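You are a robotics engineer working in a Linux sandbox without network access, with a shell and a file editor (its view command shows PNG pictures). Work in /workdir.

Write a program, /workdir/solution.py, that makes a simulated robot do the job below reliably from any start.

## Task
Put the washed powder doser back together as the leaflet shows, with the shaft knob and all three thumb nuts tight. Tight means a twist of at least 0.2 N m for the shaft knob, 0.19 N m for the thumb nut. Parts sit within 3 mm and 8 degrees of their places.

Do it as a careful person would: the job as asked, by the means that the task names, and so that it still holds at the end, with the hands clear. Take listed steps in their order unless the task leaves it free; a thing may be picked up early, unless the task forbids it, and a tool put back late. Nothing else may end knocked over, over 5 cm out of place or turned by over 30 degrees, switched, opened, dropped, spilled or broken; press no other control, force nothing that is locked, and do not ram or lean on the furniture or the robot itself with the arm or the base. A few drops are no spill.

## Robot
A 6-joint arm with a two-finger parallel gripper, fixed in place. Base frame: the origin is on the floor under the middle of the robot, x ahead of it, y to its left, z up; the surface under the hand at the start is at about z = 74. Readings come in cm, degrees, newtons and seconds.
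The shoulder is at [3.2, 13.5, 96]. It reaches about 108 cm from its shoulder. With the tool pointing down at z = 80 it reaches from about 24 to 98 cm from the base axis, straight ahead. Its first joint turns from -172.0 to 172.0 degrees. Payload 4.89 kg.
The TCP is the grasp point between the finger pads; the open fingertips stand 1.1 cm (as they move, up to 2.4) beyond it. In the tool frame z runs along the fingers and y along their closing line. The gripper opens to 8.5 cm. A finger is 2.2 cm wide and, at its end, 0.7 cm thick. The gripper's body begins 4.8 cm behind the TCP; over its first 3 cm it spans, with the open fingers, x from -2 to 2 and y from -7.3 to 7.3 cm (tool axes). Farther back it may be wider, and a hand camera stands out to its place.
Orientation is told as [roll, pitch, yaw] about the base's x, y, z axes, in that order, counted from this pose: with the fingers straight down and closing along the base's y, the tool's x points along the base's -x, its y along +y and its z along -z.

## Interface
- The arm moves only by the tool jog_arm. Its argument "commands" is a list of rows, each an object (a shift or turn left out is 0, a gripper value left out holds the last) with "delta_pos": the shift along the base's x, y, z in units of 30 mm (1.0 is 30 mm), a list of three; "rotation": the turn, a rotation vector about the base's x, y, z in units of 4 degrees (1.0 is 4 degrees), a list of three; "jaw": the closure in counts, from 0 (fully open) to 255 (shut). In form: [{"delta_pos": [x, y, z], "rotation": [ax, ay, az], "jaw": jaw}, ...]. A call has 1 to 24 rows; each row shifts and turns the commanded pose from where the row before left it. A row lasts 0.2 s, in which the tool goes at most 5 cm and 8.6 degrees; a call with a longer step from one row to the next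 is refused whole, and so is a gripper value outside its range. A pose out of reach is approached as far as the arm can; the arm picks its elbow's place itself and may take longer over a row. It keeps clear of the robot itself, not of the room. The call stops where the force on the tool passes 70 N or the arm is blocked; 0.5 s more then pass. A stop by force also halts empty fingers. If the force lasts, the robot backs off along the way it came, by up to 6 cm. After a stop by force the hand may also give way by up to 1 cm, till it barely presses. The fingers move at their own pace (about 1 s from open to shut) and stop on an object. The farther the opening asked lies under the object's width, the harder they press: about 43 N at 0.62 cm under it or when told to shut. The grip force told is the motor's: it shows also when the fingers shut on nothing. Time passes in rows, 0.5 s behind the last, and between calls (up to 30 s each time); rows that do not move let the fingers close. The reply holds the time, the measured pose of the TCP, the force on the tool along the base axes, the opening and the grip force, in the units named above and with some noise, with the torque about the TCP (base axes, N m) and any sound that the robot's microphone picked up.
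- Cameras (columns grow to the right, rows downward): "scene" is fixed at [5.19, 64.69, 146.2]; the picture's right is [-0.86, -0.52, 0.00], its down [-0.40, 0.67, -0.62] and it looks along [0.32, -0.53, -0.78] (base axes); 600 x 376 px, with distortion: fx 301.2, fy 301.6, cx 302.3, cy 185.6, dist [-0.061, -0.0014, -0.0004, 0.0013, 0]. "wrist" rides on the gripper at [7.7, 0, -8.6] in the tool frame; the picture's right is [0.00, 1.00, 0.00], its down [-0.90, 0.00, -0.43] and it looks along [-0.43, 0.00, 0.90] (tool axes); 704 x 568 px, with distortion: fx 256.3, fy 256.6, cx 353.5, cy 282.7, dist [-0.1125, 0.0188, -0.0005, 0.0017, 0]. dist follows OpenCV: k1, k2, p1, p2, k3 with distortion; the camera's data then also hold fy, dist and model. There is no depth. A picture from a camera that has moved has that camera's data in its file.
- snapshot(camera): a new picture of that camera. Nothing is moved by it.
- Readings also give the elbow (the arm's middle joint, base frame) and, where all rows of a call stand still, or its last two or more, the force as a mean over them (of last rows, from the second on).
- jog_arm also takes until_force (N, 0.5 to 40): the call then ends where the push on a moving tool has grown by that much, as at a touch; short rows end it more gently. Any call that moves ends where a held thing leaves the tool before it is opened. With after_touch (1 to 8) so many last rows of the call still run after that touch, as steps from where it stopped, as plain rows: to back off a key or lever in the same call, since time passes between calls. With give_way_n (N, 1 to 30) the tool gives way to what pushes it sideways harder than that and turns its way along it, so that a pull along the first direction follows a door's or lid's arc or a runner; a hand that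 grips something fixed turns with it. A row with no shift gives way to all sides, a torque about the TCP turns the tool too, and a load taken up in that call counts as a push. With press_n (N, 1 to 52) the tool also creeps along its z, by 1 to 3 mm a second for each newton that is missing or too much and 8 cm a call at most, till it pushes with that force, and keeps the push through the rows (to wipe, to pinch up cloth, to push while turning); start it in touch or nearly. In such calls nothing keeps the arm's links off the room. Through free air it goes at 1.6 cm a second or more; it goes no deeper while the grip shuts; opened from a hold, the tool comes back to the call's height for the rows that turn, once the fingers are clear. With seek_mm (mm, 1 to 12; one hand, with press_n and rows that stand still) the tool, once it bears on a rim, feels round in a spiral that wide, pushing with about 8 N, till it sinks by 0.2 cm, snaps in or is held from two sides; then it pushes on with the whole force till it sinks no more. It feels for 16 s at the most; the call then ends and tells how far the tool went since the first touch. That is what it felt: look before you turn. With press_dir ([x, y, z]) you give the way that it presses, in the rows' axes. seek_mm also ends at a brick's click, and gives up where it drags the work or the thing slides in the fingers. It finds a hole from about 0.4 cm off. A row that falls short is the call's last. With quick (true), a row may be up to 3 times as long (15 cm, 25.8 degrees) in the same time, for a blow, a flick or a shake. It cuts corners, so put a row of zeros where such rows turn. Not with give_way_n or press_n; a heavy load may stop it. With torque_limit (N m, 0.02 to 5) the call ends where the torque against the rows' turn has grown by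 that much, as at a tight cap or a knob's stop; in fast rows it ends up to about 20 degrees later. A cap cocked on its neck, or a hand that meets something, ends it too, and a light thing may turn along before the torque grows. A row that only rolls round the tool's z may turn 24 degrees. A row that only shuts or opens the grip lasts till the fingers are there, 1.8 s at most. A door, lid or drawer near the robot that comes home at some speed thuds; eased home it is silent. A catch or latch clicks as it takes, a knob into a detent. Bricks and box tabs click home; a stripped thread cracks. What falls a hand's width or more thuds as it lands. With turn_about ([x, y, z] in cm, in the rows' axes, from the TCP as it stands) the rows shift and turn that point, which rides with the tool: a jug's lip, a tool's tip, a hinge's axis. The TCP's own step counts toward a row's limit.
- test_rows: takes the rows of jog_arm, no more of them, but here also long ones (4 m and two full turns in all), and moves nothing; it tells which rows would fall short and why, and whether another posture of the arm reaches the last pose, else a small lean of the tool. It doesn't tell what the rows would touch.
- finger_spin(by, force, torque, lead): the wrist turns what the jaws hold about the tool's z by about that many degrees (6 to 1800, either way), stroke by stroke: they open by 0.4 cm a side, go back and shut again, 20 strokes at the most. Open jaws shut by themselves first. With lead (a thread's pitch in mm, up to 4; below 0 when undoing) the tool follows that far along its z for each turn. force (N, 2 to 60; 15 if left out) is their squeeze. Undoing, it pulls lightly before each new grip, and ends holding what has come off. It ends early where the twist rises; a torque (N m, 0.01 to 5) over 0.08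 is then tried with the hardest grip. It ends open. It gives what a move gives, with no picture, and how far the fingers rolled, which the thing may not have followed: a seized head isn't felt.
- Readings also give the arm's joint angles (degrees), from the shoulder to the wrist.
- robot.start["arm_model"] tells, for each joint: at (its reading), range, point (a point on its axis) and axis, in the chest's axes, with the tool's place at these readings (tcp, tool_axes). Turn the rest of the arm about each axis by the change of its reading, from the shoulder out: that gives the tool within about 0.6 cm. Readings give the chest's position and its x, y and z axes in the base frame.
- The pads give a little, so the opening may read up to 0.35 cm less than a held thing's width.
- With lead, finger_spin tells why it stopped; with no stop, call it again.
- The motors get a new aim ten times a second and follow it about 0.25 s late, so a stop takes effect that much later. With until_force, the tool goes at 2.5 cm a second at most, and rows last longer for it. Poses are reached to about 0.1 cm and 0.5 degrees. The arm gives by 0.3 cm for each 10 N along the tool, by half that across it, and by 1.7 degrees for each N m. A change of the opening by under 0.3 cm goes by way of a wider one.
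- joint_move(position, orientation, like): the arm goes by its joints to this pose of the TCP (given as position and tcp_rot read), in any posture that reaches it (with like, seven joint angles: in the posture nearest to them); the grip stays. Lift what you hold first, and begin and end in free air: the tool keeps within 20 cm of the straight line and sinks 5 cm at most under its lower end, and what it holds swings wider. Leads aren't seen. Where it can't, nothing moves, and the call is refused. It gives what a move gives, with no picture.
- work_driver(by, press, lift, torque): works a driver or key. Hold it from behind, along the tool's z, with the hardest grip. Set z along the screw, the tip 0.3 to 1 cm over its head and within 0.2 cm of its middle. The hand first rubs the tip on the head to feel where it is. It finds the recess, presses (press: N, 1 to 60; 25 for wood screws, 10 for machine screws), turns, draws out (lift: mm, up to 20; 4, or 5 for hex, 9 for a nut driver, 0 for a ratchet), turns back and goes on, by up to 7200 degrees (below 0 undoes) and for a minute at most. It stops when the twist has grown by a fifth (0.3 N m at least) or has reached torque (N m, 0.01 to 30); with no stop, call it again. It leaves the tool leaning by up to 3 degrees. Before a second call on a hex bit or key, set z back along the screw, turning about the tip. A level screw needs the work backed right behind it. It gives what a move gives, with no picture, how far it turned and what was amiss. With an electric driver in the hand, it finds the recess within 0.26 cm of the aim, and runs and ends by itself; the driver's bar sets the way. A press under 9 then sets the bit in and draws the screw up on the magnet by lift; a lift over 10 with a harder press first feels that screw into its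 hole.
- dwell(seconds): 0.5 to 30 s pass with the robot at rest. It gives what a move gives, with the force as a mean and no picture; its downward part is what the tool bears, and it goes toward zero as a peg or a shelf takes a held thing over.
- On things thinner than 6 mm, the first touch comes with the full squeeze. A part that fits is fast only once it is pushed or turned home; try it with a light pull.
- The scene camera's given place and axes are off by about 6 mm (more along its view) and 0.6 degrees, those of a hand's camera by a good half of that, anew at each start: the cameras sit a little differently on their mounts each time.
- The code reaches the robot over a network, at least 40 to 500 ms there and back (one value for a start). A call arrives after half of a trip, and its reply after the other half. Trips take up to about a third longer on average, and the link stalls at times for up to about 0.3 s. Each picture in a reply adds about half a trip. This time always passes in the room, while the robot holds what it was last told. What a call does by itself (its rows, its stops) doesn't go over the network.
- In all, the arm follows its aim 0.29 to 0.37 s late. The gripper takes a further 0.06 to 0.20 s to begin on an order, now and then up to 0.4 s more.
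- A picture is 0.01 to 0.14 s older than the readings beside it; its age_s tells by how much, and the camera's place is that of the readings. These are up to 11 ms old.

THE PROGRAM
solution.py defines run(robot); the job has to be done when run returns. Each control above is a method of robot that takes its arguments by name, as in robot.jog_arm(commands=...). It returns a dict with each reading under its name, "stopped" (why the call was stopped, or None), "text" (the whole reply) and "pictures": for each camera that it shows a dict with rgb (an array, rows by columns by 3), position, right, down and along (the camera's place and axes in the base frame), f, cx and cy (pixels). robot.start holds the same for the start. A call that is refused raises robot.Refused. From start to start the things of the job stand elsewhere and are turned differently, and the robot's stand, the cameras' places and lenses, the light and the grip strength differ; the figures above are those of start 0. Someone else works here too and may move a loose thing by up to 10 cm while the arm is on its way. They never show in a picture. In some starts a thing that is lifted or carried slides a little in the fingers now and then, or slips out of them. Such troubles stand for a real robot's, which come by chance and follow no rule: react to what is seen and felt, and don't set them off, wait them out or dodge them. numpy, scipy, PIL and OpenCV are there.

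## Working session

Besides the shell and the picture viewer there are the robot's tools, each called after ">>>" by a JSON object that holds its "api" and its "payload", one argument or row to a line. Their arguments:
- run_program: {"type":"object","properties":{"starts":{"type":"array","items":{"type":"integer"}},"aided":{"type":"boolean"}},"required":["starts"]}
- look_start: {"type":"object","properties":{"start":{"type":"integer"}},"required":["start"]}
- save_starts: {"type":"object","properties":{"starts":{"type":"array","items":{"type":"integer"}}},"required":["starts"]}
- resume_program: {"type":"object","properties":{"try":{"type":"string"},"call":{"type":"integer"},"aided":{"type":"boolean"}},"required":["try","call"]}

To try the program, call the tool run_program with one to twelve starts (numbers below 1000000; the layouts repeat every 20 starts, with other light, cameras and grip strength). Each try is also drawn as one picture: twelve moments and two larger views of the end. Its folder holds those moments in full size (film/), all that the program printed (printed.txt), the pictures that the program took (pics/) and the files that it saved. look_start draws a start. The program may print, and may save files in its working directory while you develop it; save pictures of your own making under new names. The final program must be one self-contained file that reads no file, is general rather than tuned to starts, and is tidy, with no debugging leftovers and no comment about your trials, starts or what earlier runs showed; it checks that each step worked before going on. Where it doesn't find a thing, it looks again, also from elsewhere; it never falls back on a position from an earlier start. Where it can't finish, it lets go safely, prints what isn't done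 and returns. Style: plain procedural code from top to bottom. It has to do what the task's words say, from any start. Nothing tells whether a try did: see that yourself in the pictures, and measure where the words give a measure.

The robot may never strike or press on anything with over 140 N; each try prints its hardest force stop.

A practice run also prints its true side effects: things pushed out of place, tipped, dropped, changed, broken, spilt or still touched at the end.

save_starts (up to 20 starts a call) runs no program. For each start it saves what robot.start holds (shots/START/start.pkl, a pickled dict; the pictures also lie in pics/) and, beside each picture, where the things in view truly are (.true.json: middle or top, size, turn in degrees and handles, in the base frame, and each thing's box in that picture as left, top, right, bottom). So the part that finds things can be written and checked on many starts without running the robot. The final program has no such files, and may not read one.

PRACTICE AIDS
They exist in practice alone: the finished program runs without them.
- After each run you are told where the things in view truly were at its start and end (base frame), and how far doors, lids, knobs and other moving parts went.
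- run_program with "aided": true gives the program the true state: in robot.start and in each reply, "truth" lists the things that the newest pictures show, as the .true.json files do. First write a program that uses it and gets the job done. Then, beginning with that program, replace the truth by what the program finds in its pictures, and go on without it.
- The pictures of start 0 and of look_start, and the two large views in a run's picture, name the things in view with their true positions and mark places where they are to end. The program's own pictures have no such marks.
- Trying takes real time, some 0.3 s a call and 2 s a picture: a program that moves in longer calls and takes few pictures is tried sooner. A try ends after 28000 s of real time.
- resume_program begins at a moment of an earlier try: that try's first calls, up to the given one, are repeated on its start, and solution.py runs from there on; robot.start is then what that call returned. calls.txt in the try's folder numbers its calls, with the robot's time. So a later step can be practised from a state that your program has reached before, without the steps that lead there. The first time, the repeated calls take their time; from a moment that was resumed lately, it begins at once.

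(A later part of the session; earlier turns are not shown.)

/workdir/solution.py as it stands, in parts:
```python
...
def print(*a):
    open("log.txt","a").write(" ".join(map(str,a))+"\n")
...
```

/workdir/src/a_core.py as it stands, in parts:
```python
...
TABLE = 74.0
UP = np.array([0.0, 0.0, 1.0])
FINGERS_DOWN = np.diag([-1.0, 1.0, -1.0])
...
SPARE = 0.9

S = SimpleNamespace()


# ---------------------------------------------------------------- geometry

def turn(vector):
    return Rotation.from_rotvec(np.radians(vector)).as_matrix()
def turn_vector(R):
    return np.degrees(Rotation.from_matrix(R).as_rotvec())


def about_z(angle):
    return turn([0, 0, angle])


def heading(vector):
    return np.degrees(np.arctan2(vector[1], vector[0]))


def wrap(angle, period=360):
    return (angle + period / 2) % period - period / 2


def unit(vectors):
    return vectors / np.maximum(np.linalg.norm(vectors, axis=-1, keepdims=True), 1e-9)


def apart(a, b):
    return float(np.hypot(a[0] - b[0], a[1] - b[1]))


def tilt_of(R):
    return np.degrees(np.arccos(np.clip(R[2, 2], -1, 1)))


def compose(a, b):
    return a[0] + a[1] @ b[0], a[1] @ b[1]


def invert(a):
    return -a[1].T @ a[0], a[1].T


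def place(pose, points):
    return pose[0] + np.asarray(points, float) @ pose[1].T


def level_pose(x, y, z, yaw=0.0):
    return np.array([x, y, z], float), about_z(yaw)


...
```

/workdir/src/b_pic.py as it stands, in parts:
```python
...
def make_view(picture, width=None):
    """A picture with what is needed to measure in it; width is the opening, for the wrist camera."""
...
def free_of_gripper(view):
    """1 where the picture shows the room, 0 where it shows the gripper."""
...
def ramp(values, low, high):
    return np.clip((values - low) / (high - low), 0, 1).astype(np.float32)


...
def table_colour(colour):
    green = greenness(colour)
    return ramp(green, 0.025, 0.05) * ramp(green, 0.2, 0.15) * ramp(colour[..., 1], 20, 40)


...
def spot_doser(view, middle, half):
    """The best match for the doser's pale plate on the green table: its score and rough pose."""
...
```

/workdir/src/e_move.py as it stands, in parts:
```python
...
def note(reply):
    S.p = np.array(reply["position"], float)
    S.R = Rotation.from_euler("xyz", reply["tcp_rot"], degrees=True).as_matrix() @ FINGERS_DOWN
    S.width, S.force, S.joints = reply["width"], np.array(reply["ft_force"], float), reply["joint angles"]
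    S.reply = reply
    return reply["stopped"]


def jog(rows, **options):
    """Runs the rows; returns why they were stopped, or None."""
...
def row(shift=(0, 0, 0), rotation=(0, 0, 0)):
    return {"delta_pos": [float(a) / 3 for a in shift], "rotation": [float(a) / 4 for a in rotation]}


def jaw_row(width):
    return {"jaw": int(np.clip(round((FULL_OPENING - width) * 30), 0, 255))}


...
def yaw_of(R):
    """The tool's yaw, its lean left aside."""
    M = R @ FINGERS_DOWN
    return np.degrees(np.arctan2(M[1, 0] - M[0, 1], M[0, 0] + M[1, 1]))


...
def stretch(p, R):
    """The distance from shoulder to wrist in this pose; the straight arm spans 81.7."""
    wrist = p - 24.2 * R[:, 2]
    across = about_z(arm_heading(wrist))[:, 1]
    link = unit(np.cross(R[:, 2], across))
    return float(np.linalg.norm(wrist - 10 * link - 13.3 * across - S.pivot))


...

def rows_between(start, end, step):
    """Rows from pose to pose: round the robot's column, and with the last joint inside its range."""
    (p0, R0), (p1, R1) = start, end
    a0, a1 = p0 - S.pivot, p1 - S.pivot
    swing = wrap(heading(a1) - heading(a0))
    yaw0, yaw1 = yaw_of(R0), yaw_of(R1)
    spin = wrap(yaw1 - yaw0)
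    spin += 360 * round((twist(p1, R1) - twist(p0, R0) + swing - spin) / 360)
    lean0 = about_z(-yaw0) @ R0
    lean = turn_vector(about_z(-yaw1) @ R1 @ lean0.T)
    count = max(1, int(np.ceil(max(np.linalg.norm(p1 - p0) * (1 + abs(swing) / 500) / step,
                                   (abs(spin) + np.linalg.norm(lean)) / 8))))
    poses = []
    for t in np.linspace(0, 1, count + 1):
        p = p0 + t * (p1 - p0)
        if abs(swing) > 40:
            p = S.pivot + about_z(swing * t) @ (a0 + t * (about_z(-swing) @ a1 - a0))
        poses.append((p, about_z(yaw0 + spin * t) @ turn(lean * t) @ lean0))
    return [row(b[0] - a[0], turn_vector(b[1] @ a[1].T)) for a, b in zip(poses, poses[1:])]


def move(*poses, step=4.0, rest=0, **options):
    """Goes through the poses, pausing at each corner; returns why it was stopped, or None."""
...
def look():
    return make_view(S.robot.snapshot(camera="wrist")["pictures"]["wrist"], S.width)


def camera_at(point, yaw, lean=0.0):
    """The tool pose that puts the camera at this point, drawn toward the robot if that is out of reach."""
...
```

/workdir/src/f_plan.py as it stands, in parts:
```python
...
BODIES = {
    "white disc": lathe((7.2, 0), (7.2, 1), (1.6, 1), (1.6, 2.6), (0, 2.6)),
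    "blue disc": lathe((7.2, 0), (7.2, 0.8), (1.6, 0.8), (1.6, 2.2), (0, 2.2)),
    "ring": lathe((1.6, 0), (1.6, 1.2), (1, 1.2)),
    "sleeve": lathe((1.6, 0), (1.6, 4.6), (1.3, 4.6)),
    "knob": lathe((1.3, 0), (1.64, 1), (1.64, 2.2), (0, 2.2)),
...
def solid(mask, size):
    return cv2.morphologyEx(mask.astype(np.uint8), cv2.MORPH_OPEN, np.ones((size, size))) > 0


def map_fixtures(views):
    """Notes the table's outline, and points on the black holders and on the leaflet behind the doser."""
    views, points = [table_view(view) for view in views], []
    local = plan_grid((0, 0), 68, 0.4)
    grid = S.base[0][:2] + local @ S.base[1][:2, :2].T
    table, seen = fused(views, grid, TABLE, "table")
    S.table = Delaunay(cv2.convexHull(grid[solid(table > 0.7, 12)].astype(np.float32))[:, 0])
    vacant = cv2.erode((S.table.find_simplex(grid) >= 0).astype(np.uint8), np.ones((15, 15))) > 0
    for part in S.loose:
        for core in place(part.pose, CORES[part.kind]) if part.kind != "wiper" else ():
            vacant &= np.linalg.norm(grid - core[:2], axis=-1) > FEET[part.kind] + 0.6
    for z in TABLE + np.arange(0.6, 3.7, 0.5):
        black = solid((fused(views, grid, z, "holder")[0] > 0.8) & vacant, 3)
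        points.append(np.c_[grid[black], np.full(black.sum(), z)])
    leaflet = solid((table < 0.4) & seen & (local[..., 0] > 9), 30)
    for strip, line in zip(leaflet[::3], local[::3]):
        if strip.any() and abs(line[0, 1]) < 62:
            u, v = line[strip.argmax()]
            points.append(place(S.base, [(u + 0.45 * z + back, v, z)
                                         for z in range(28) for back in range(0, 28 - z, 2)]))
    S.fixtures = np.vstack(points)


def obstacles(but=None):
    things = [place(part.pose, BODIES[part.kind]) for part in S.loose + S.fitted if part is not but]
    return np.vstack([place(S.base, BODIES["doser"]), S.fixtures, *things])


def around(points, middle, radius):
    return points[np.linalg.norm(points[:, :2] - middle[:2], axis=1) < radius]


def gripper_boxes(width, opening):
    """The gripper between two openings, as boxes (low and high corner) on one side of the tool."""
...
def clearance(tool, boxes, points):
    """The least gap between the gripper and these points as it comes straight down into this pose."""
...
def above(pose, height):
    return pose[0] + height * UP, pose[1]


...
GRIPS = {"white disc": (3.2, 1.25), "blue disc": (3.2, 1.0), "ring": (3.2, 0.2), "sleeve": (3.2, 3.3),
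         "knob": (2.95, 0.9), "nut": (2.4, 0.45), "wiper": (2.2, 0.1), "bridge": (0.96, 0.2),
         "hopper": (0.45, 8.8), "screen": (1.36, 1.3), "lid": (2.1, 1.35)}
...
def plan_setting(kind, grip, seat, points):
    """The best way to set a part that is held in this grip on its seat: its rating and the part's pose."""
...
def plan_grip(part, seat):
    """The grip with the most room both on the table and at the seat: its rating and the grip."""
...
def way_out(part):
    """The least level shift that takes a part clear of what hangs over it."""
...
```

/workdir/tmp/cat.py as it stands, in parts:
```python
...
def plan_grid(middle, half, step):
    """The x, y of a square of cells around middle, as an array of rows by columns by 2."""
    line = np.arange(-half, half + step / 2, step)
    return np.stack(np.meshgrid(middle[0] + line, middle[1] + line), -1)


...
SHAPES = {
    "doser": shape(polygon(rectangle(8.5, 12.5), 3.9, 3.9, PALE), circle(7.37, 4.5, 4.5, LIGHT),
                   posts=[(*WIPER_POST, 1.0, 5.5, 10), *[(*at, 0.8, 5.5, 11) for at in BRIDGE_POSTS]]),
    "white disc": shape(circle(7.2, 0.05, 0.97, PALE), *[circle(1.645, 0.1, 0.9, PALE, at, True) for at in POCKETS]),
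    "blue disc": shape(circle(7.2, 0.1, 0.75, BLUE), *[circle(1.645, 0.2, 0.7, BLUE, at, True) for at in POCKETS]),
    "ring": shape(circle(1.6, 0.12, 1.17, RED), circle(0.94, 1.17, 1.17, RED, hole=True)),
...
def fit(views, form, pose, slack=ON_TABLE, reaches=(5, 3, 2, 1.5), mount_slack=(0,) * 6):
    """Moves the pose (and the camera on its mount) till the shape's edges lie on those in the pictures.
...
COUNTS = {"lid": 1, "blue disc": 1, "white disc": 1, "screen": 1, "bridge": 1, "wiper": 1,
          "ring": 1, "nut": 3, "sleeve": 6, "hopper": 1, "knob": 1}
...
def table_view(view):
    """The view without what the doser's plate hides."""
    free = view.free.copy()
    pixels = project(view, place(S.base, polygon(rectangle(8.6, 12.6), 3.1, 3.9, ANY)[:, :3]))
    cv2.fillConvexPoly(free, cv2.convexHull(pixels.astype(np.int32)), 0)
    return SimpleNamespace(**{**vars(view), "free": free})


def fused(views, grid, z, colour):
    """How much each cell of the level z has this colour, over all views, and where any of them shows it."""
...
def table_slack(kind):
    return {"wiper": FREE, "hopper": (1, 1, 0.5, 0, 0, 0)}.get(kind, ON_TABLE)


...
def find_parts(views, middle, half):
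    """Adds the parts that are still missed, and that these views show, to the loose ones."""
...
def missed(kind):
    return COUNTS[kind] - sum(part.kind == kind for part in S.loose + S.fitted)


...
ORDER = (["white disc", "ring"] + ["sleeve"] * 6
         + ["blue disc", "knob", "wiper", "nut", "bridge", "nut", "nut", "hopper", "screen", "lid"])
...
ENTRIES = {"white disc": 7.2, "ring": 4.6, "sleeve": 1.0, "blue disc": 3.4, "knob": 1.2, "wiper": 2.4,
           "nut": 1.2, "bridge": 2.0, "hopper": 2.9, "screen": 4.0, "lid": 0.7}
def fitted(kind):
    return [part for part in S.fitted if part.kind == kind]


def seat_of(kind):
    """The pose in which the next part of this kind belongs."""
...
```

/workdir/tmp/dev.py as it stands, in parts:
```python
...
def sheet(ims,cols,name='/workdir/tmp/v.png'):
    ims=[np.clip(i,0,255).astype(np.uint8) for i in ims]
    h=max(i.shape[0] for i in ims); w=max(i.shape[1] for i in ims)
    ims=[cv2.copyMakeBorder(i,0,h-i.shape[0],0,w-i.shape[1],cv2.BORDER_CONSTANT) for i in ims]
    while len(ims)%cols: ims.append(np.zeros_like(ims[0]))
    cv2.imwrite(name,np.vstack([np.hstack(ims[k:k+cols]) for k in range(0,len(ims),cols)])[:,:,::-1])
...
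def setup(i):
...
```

View /workdir/tmp/v.png

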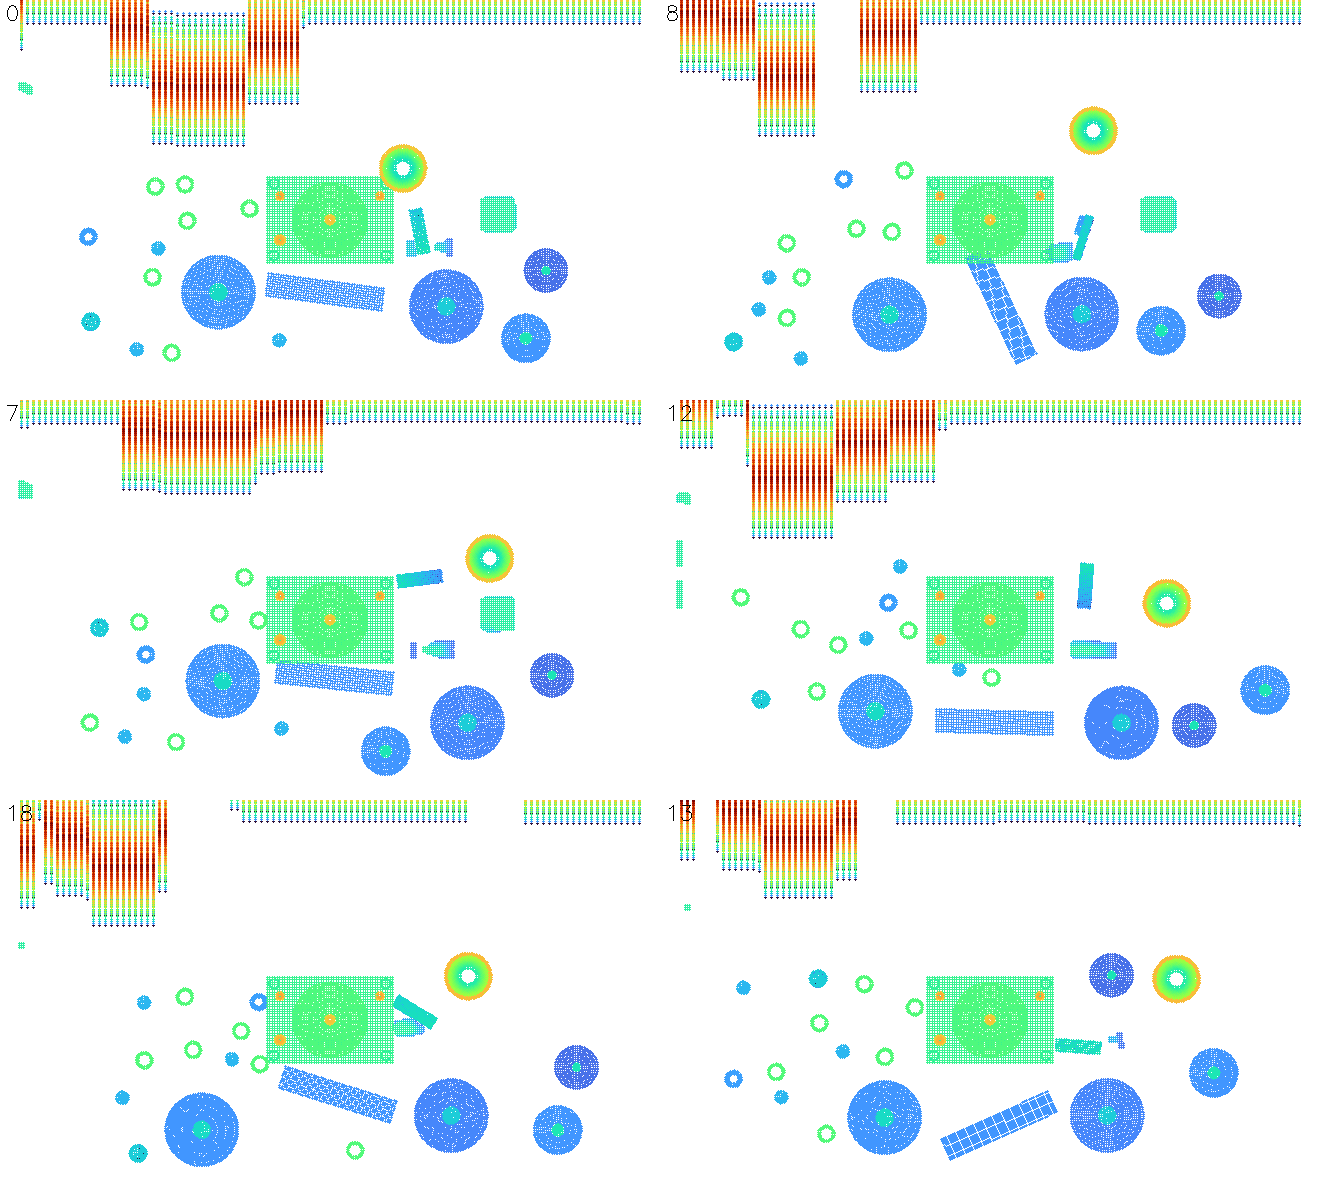

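```bash
cd /workdir && cat > tmp/t12.py <<'E'
exec(open('/workdir/tmp/dev.py').read())
ims=[]
for i in (0,7,8,13,18,12):
    views,T=setup(i); views=[table_view(v) for v in views]
    local = plan_grid((0, 0), 68, 0.4)
    grid = S.base[0][:2] + local @ S.base[1][:2, :2].T
    table, seen = fused(views, grid, TABLE, "table")
    im=np.dstack([table*255,table*255,np.where(seen,table*255,200)])
    ims.append(cv2.resize(np.ascontiguousarray(im.transpose(1,0,2)[::-1,::-1][50:270]).astype(np.float32),None,fx=1.8,fy=1.8))
sheet(ims,3)
E
python3 tmp/t12.py
```

```text
(no output)
```

View /workdir/tmp/v.png

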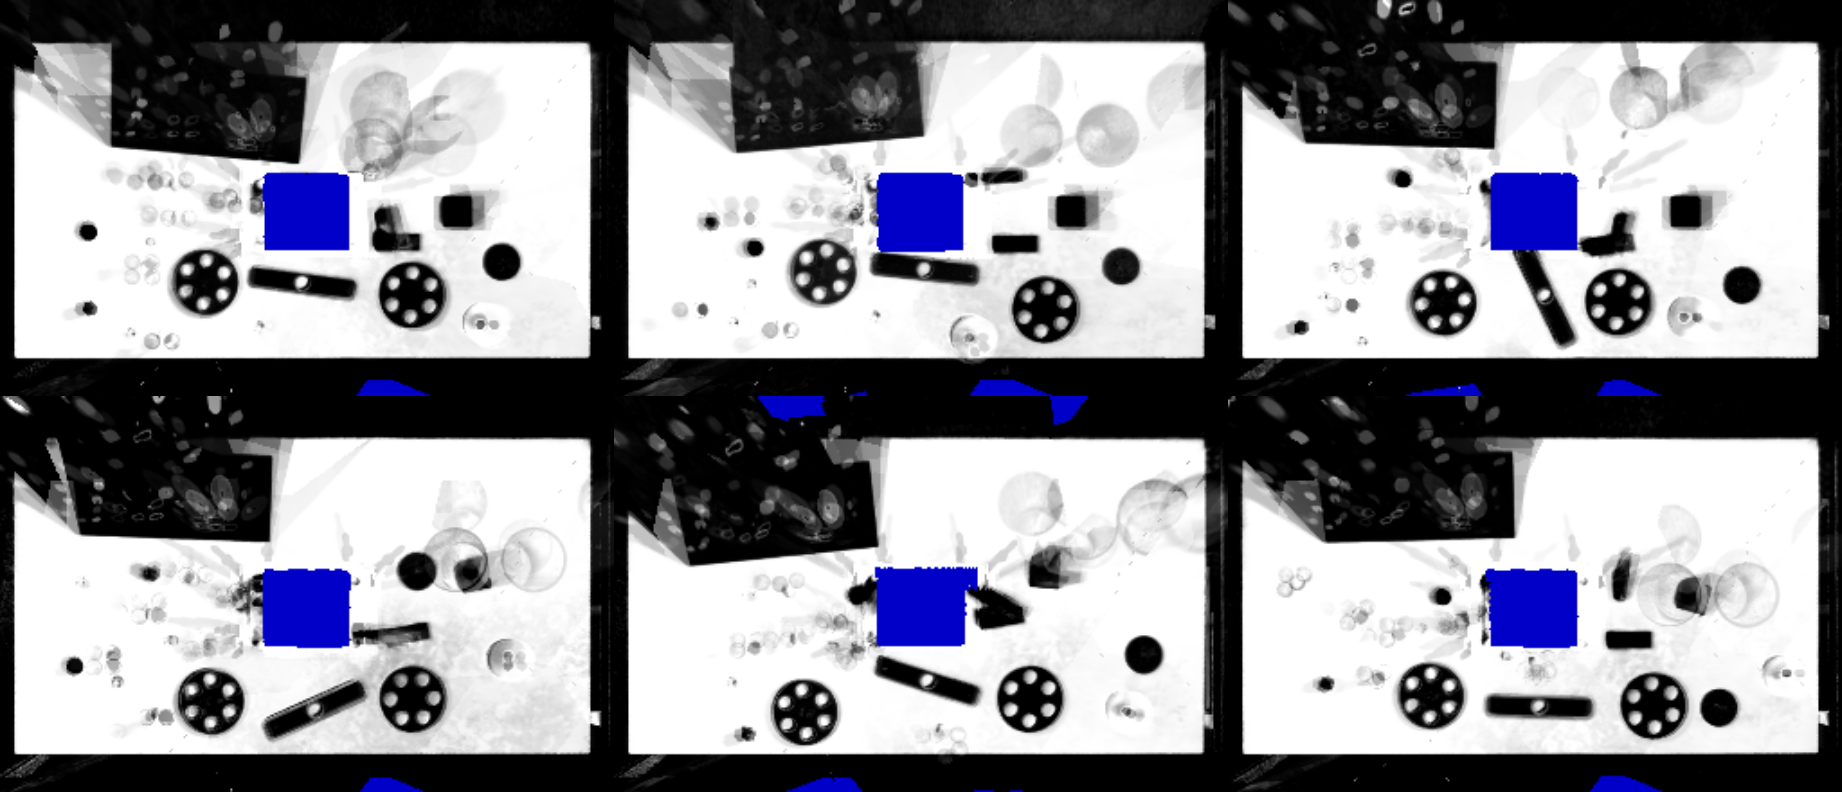

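```bash
cd /workdir && python3 - <<'E'
s=open('src/b_pic.py').read()
s=s.replace('''    return ramp(green, 0.025, 0.05) * ramp(green, 0.2, 0.15) * ramp(colour[..., 1], 20, 40)''',
'''    return (ramp(green, 0.025, 0.05) * ramp(green, 0.2, 0.15) * ramp(colour[..., 1], 20, 40)
            * (colour[..., 1] > 1.05 * colour[..., 0]))''')
open('src/b_pic.py','w').write(s)
s=open('src/f_plan.py').read()
s=s.replace("leaflet = solid((table < 0.4) & seen & (local[..., 0] > 9), 30)","leaflet = solid((cv2.medianBlur(table, 5) < 0.4) & seen & (local[..., 0] > 9), 24)")
open('src/f_plan.py','w').write(s)
E
cat > src/h_hand.py <<'E'
# ---------------------------------------------------------------- getting about

def pulled_in(pose):
    """The pose, drawn toward the robot till it is in reach."""
    p, R = pose
    while stretch(p, R) > 80.8 and apart(p, S.pivot) > 40:
        p = p + 0.3 * unit((S.pivot - p) * [1, 1, 0])
    return p, R


def hang(R):
    """How far the fingertips or what they hold reach under the TCP."""
    if S.held is None:
        return 3.0
    return max(3.0, -(place(invert(S.grip), BODIES[S.held.kind]) @ R.T)[:, 2].min())


def travel(goal):
    """Goes to the goal over the top of everything on the table."""
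    start = S.p, S.R
    top = max([TABLE + 13.2] + [place(part.pose, BODIES[part.kind])[:, 2].max() for part in S.fitted])
    height = top + 1.5 + max(hang(S.R), hang(goal[1]))
    if apart(S.p, goal[0]) < 1.5 and np.linalg.norm(turn_vector(goal[1] @ S.R.T)) < 8:
        return move(goal, until_force=None)
    boxes, tall = gripper_boxes(0, S.width), S.fixtures[S.fixtures[:, 2] > TABLE + 10]
    for height in np.arange(height, max(height, TABLE + 32) + 4, 4):
        ends = [pulled_in(above(pose, max(0, height - pose[0][2]))) for pose in (start, goal)]
        if all(clearance(pose, boxes, around(tall, pose[0], 20)) > 1 for pose in poses_between(*ends, 3)[1:-1]):
            break
    stopped = move(*[pose for pose, end in zip(ends, (start, goal)) if pose[0][2] > end[0][2] + 0.3], goal)
    if stopped:
        raise Hitch(f"the arm was stopped: {stopped}")


def settle(goal):
    """Corrects the pose till the readings agree with the goal."""
    for _ in range(5):
        error = goal[0] - S.p
        if np.hypot(*error[:2]) < 0.02 and abs(error[2]) < 0.08 and np.linalg.norm(turn_vector(goal[1] @ S.R.T)) < 0.15:
            return
        move(goal, rest=1)
        log("settle", (goal[0] - S.p).round(3), turn_vector(goal[1] @ S.R.T).round(2))  #DBG


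def lower(depth, force, pace=0.5):
    """Sinks straight down by depth, or till it meets this force."""
    count = max(1, int(np.ceil(depth / pace)))
    return jog([row((0, 0, -depth / count))] * count, until_force=force)


def open_to(width):
    if abs(S.width - width) > 0.1:
        jog([jaw_row(width)])


# ---------------------------------------------------------------- taking a part

def remeasure(part, views):
    """Measures a loose part anew; False if it isn't where it was."""
    views = [table_view(view) for view in views]
    pose, _, support, count = fit(views, SHAPES[part.kind], part.pose, table_slack(part.kind), (7, 4, 2.5, 1.5))
    log("remeasure", part.kind, (pose[0] - part.pose[0]).round(2), turn_vector(pose[1] @ part.pose[1].T).round(1), round(support, 2), count)  #DBG
    if support > 0.4:
        part.pose = pose
    return support > 0.4


def in_tool(view):
    """The view with its camera told in the tool's frame."""
    origin, axes = compose(invert(view.tool), (view.origin, view.axes))
    return SimpleNamespace(**{**vars(view), "origin": origin, "axes": axes})


def take(part, seat):
    """Grips a loose part and lifts it clear."""
    kind, views = part.kind, []
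    width, height = GRIPS[kind]
    rating, grip = plan_grip(part, seat)
    log("take", kind, part.pose[0].round(1), "rating", round(rating, 2), "grip", grip[0].round(2), round(yaw_of(grip[1])), round(tilt_of(grip[1] @ FINGERS_DOWN)))  #DBG
    clear = BODIES[kind][:, 2].max() - height
    for rise in (clear + 11, clear + 2.5):
        travel(pulled_in(above(compose(part.pose, grip), rise)))
        open_to(width + SPARE)
        views.append(look())
        if not remeasure(part, views[::-1]):
            raise Hitch(f"the {kind} is no longer where it was")
    tool = compose(part.pose, grip)
    settle(above(tool, clear + 0.6))
    stopped = lower(S.p[2] - tool[0][2], 6)
    log("down", stopped, (S.p - tool[0]).round(2), S.force)  #DBG
    jog([jaw_row(0)])
    jog([row()] * 2)
    log("shut", S.width, S.reply["finger_force"], (S.p - tool[0]).round(2), S.force)  #DBG
    view = look()
    remeasure(part, [view])
    S.held, S.grip = part, compose(invert(part.pose), view.tool)
    log("grip", (S.grip[0] - grip[0]).round(2), turn_vector(S.grip[1] @ grip[1].T).round(1))  #DBG
    check_in_hand(view)
    shift = way_out(part)
    if shift.any():
        move((S.p + 0.3 * UP, S.R), (S.p + 0.3 * UP + shift, S.R), step=0.8)
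    move((S.p + 3.5 * UP, S.R), step=1.2, rest=3)
    log("lifted", S.width, S.force, S.reply["wrist_torque"])  #DBG
    S.loose = [other for other in S.loose if other is not part]


def check_in_hand(view):
    pose, _, support, count = fit([in_tool(view)], SHAPES[S.held.kind], invert(S.grip), (0.3, 0.3, 0.3, 0, 3, 3), (7, 4, 2.5, 1.5))
    log("in hand", (pose[0] - invert(S.grip)[0]).round(3), turn_vector(pose[1] @ S.grip[1]).round(2), round(support, 2), count, "w", S.width)  #DBG


# ---------------------------------------------------------------- fitting it

def put(seat):
    part, kind = S.held, S.held.kind
    rating, seat = plan_setting(kind, S.grip, seat, around(obstacles(), seat[0], 22))
    tool = compose(seat, S.grip)
    log("put", kind, round(rating, 2), seat[0].round(2))  #DBG
    travel(above(tool, ENTRIES[kind] + 0.9))
    settle(above(tool, ENTRIES[kind] + 0.9))
    check_in_hand(look())
    stopped = lower(ENTRIES[kind] + 1.3, 8, 0.3)
    log("lowered", stopped, (S.p - tool[0]).round(2), S.force, S.reply["wrist_torque"], S.reply["text"][-200:] if stopped else "")  #DBG
    if kind in ("knob", "nut"):
        look()
        for _ in range(3):
            reply = S.robot.finger_spin(by=1800, force=20, torque=0.3, lead=1.25)
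            note(reply)
            log("spin", (S.p - tool[0]).round(2), reply["text"])  #DBG
            look()
            if S.p[2] - tool[0][2] < 0.2:
                break
    else:
        if S.p[2] - tool[0][2] > 0.25:
            jog([row()] * 3, press_n=12, seek_mm=3, press_dir=[0, 0, -1])
            log("seek", (S.p - tool[0]).round(2), S.force, S.reply["text"])  #DBG
        look()
        open_to(GRIPS[kind][0] + 0.55)
    part.pose, S.held = compose((S.p, S.R), invert(S.grip)), None
    S.fitted.append(part)
    move(pulled_in(above((S.p, S.R), 7)), step=1.5, rest=1)
    if kind not in ("knob", "nut"):
        pose, _, support, count = fit([look()], SHAPES[kind], (seat[0], part.pose[1]), (0.3, 0.3, 0.3, 0, 0, 3), (7, 4, 2.5, 1.5))
        log("seated", (pose[0] - seat[0]).round(2), turn_vector(pose[1] @ seat[1].T).round(2), round(support, 2), count)  #DBG
    part.pose = seat
    if kind == "white disc":
        part.pose = compose(S.base, level_pose(0, 0, 4.5, wrap(heading(pose[1][:, 0]) - heading(S.base[1][:, 0]), 60)))


E
cat > src/z_run.py <<'E'
# ---------------------------------------------------------------- the job

def shoot(pose):
    move(pose, rest=2)
    return look()


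def survey():
    """Finds the doser, sets the hand camera right by it, and finds the parts around it."""
    pictures = S.robot.start["pictures"]
    views = [make_view(pictures["scene"]), make_view(pictures["wrist"], S.width)]
    _, base = max((spot_doser(view, (55, -10), 62) for view in views), key=lambda found: found[0])
    bearing = heading(base[0] - S.pivot)
    move((np.r_[S.p[:2], 113], S.R))
    views = [shoot(camera_at(base[0] + about_z(bearing) @ (-12, 0, 47), bearing))]
    _, base = spot_doser(views[0], base[0], 45)
    if base[1][:, 0] @ (base[0] - S.pivot) < 0:
        base = base[0], base[1] @ about_z(180)
    yaw = heading(base[1][:, 0])
    for u, v in ((-20, -45), (2, -45), (2, -15), (-20, -15), (-20, 15), (-20, 42), (0, 42), (0, 15)):
        views.append(shoot(camera_at(place(base, (u, v, 32)), yaw)))
    for side, back, lean in ((-110, 4, 0), (-60, 13, 25), (0, 4, 0), (60, 13, 25), (110, 4, 0)):
        views.append(shoot(camera_at(place(base, about_z(side) @ (-back, 0, 25)), yaw + side, lean)))
    S.base, S.mount, support, _ = fit(views, SHAPES["doser"], base, (1, 1, 0, 0, 0, 3), (16, 12, 8, 5, 3, 2, 1.5), (0.5,) * 6)
    log("base", S.base[0].round(2), heading(S.base[1][:, 0]).round(2), S.mount.round(3), round(support, 2))  #DBG
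    S.calibrated = True
    for view in views:
        view.free = free_of_gripper(view)
    find_parts(views, S.base[0], 66)
    log("missed", {kind: missed(kind) for kind in COUNTS if missed(kind)})  #DBG
    map_fixtures(views)


def run(robot):
    S.robot, S.mount, S.calibrated = robot, np.zeros(6), False
    S.loose, S.fitted, S.held = [], [], None
    S.pivot = np.add(robot.start["arm_model"]["point"][0], robot.start["chest position"]) if not RESUME else None
    note(robot.start)
    if not restore():  #DBG
        survey()
    for kind in ORDER[len(S.fitted):STOP]:
        checkpoint()  #DBG
        seat = seat_of(kind)
        part = min((part for part in S.loose if part.kind == kind), key=lambda part: -apart(part.pose[0], S.base[0]))
        take(part, seat)
        put(seat)
    checkpoint()  #DBG
E
python3 - <<'E'
s=open('/workdir/src/e_move.py').read()
s=s.replace('''def rows_between(start, end, step):
    """Rows from pose''','''def poses_between(start, end, step):
    """The way from pose''')
s=s.replace('''    return [row(b[0] - a[0], turn_vector(b[1] @ a[1].T)) for a, b in zip(poses, poses[1:])]
''','''    return poses


def rows_between(start, end, step):
    poses = poses_between(start, end, step)
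    return [row(b[0] - a[0], turn_vector(b[1] @ a[1].T)) for a, b in zip(poses, poses[1:])]
''')
open('/workdir/src/e_move.py','w').write(s)
s=open('/workdir/src/a_core.py').read()
s=s.replace("S = SimpleNamespace()\n",'''S = SimpleNamespace()


class Hitch(Exception):
    """A step didn't go as planned."""
''')
open('/workdir/src/a_core.py','w').write(s)
s=open('/workdir/src/h_hand.py').read()
s=s.replace("move(goal, until_force=None)","move(goal)")
open('/workdir/src/h_hand.py','w').write(s)
E
cat > tmp/dbg.py <<'E'


# ---- development hooks
import pickle, base64, traceback, os
np.set_printoptions(suppress=True, linewidth=200)
CALLS = [CALL0]; SHOTS = []; LAST = [""]
def log(*a):
    LAST[0] = " ".join(map(str, a))
    with open("log.txt", "a") as f: f.write(f"[{CALLS[0]} t{S.reply['time_s']:.0f} p{len(SHOTS)}] " + LAST[0].replace("\n", " | ") + "\n")
def state():
    return {k: v for k, v in vars(S).items() if k not in ("robot", "reply", "p", "R", "width", "force", "joints")}
def checkpoint():
    pickle.dump(state(), open(f"state_{CALLS[0]}.pkl", "wb")); log("CHECKPOINT", len(S.fitted))
def restore():
    if RESUME: vars(S).update(pickle.loads(base64.b64decode(RESUME)))
    return bool(RESUME)
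class Spy:
    def __init__(self, robot): self.r = robot; self.start = robot.start; self.Refused = robot.Refused
    def __getattr__(self, name):
        def call(**kw):
            reply = getattr(self.r, name)(**kw); CALLS[0] += 1
            if name == "snapshot":
                for cam, pic in reply["pictures"].items():
                    SHOTS.append(dict(cam=cam, pic={**pic, "rgb": cv2.imencode(".png", pic["rgb"])[1]}, width=S.width, call=CALLS[0], truth=reply.get("truth"),
                        held=getattr(S.held, "kind", None), grip=getattr(S, "grip", None), mount=S.mount, p=S.p, R=S.R))
                    pickle.dump(SHOTS[-1], open(f"shot_{len(SHOTS):03d}.pkl", "wb")); SHOTS[-1] = None
            with open("trace.txt", "a") as f:
                f.write(f"{CALLS[0]} {name} {len(kw.get('commands', []))} { {k: v for k, v in kw.items() if k != 'commands'} } " + reply["text"].replace("\n", " | ") + "\n")
            return reply
        return call
_run = run
def run(robot):
    try: _run(Spy(robot))
    except Exception:
        log("EXC", traceback.format_exc()); print(traceback.format_exc()[-400:])
E
cat > build.sh <<'E'
#!/bin/bash
# usage: build.sh [STOP [state.pkl]] | build.sh final
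cd /workdir
if [ "$1" = final ]; then cat src/*.py | grep -v '#DBG$' > solution.py
else
python3 - "$@" <<'P'
import sys,glob,base64,re
src=''.join(open(f).read() for f in sorted(glob.glob('src/*.py')))
stop=sys.argv[1] if len(sys.argv)>1 else '99'
res=base64.b64encode(open(sys.argv[2],'rb').read()).decode() if len(sys.argv)>2 else ''
c0=int(re.findall(r'state_(\d+)',sys.argv[2])[0]) if res else 0
open('solution.py','w').write(src+f'\nSTOP={stop}\nCALL0={c0}\nRESUME={res!r}\n'+open('tmp/dbg.py').read())
P
fi
python3 -m py_compile solution.py
E
./build.sh 4
```

```text
(no output)
```

>>> {"api": "run_program", "payload": {
  "starts": [4,13]
}}

```text
start 4: the program ran to its end; ended at 228 s after 138 calls; force stops 0; side effects: none; picture: runs/008_start4/film.png
truly, at the start (base frame, cm): white dosing disc middle [35.7, 39.1, 75.3], turned -68.0 degrees; blue dosing disc middle [35.4, -3.8, 75.1], turned 8.0 degrees; dosing sleeve middle [65.3, 53.1, 76.3], turned -155.0 degrees; dosing sleeve middle [65.0, 36.8, 76.3], turned -173.0 degrees; dosing sleeve middle [44.9, 54.3, 76.3], turned 68.0 degrees; dosing sleeve middle [64.7, 23.1, 76.3], turned 32.0 degrees; dosing sleeve middle [63.0, 46.8, 76.3], turned -168.0 degrees; dosing sleeve middle [54.1, 62.5, 76.3], turned -157.0 degrees; spacer ring middle [50.6, 42.3, 74.6], turned -14.0 degrees; powder wiper middle [31.5, -19.5, 75.1], turned -75.0 degrees; hopper bridge middle [36.1, 14.6, 74.5], turned 0.0 degrees; steel hopper middle [78.1, 1.0, 79.6], turned -81.0 degrees; lump screen middle [61.6, -35.8, 75.5], turned 0.0 degrees; hopper lid middle [33.6, -33.0, 75.5], turned -42.0 degrees; shaft knob middle [47.6, 60.0, 75.1], turned 170.0 degrees; thumb nut middle [34.2,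 24.6, 74.8], turned -159.0 degrees
truly, at the end (base frame, cm): white dosing disc middle [54.0, 15.0, 79.9], turned -90.0 degrees; blue dosing disc middle [35.4, -3.8, 75.1], turned 8.0 degrees; dosing sleeve middle [65.3, 53.1, 76.3], turned -155.0 degrees; dosing sleeve middle [65.0, 36.8, 76.3], turned -173.0 degrees; dosing sleeve middle [56.4, 19.1, 80.9], turned 98.0 degrees; dosing sleeve middle [64.7, 23.1, 76.3], turned 32.0 degrees; dosing sleeve middle [63.0, 46.8, 76.3], turned -168.0 degrees; dosing sleeve middle [58.9, 15.0, 80.9], turned 163.0 degrees; spacer ring middle [54.0, 15.1, 81.8], turned -44.0 degrees; powder wiper middle [31.5, -19.5, 75.1], turned -75.0 degrees; hopper bridge middle [36.1, 14.6, 74.5], turned 0.0 degrees; steel hopper middle [78.1, 1.0, 79.6], turned -81.0 degrees; lump screen middle [61.6, -35.8, 75.5], turned 0.0 degrees; hopper lid middle [33.6, -33.0, 75.5], turned -42.0 degrees; shaft knob middle [47.6, 60.0, 75.1], turned 170.0 degrees; thumb nut middle [34.2, 24.6, 74.8], turned -159.0 degrees

start 13: the program ran to its end; ended at 281 s after 139 calls; force stops 0; side effects: none; picture: runs/008_start13/film.png
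truly, at the start (base frame, cm): white dosing disc middle [60.5, 4.7, 75.3], turned -134.0 degrees; blue dosing disc middle [29.3, -27.1, 75.1], turned 136.0 degrees; dosing sleeve middle [82.3, -11.4, 76.3], turned -48.0 degrees; dosing sleeve middle [71.8, -15.2, 76.3], turned -48.0 degrees; dosing sleeve middle [82.3, 13.5, 76.3], turned 0.0 degrees; dosing sleeve middle [83.1, 0.5, 76.3], turned 82.0 degrees; dosing sleeve middle [69.1, -4.0, 76.3], turned -113.0 degrees; dosing sleeve middle [66.5, 15.2, 76.3], turned -67.0 degrees; spacer ring middle [87.4, 20.6, 74.6], turned -160.0 degrees; powder wiper middle [43.2, -32.8, 75.7], turned 41.0 degrees; hopper bridge middle [43.3, -10.3, 74.5], turned -111.0 degrees; steel hopper middle [38.8, -56.2, 80.2], turned -124.0 degrees; lump screen middle [48.6, -47.6, 75.5], turned 43.0 degrees; hopper lid middle [20.3, -48.2, 75.5], turned 137.0 degrees; shaft knob middle [89.6, -5.6, 75.1], turned 41.0 degrees; thumb nut middle [78.0, 16.4, 74.8], turned -132.0 degrees
truly, at the end (base frame, cm): white dosing disc middle [59.4, -24.0, 79.9], turned -136.0 degrees; blue dosing disc middle [29.3, -27.1, 75.1], turned 136.0 degrees; dosing sleeve middle [82.3, -11.4, 76.3], turned -48.0 degrees; dosing sleeve middle [71.8, -15.2, 76.3], turned -48.0 degrees; dosing sleeve middle [62.7, -27.5, 80.9], turned -46.0 degrees; dosing sleeve middle [83.1, 0.5, 76.3], turned 82.0 degrees; dosing sleeve middle [69.1, -4.0, 76.3], turned -113.0 degrees; dosing sleeve middle [64.1, -22.8, 80.9], turned -38.0 degrees; spacer ring middle [59.4, -24.0, 81.8], turned 154.0 degrees; powder wiper middle [43.2, -32.8, 75.7], turned 41.0 degrees; hopper bridge middle [43.3, -10.3, 74.5], turned -111.0 degrees; steel hopper middle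 [38.8, -56.2, 80.2], turned -124.0 degrees; lump screen middle [48.6, -47.6, 75.5], turned 43.0 degrees; shaft knob middle [89.6, -5.6, 75.1], turned 41.0 degrees; thumb nut middle [78.0, 16.4, 74.8], turned -132.0 degrees; thumb nut middle [98.8, 6.3, 74.8], turned -130.0 degrees
```

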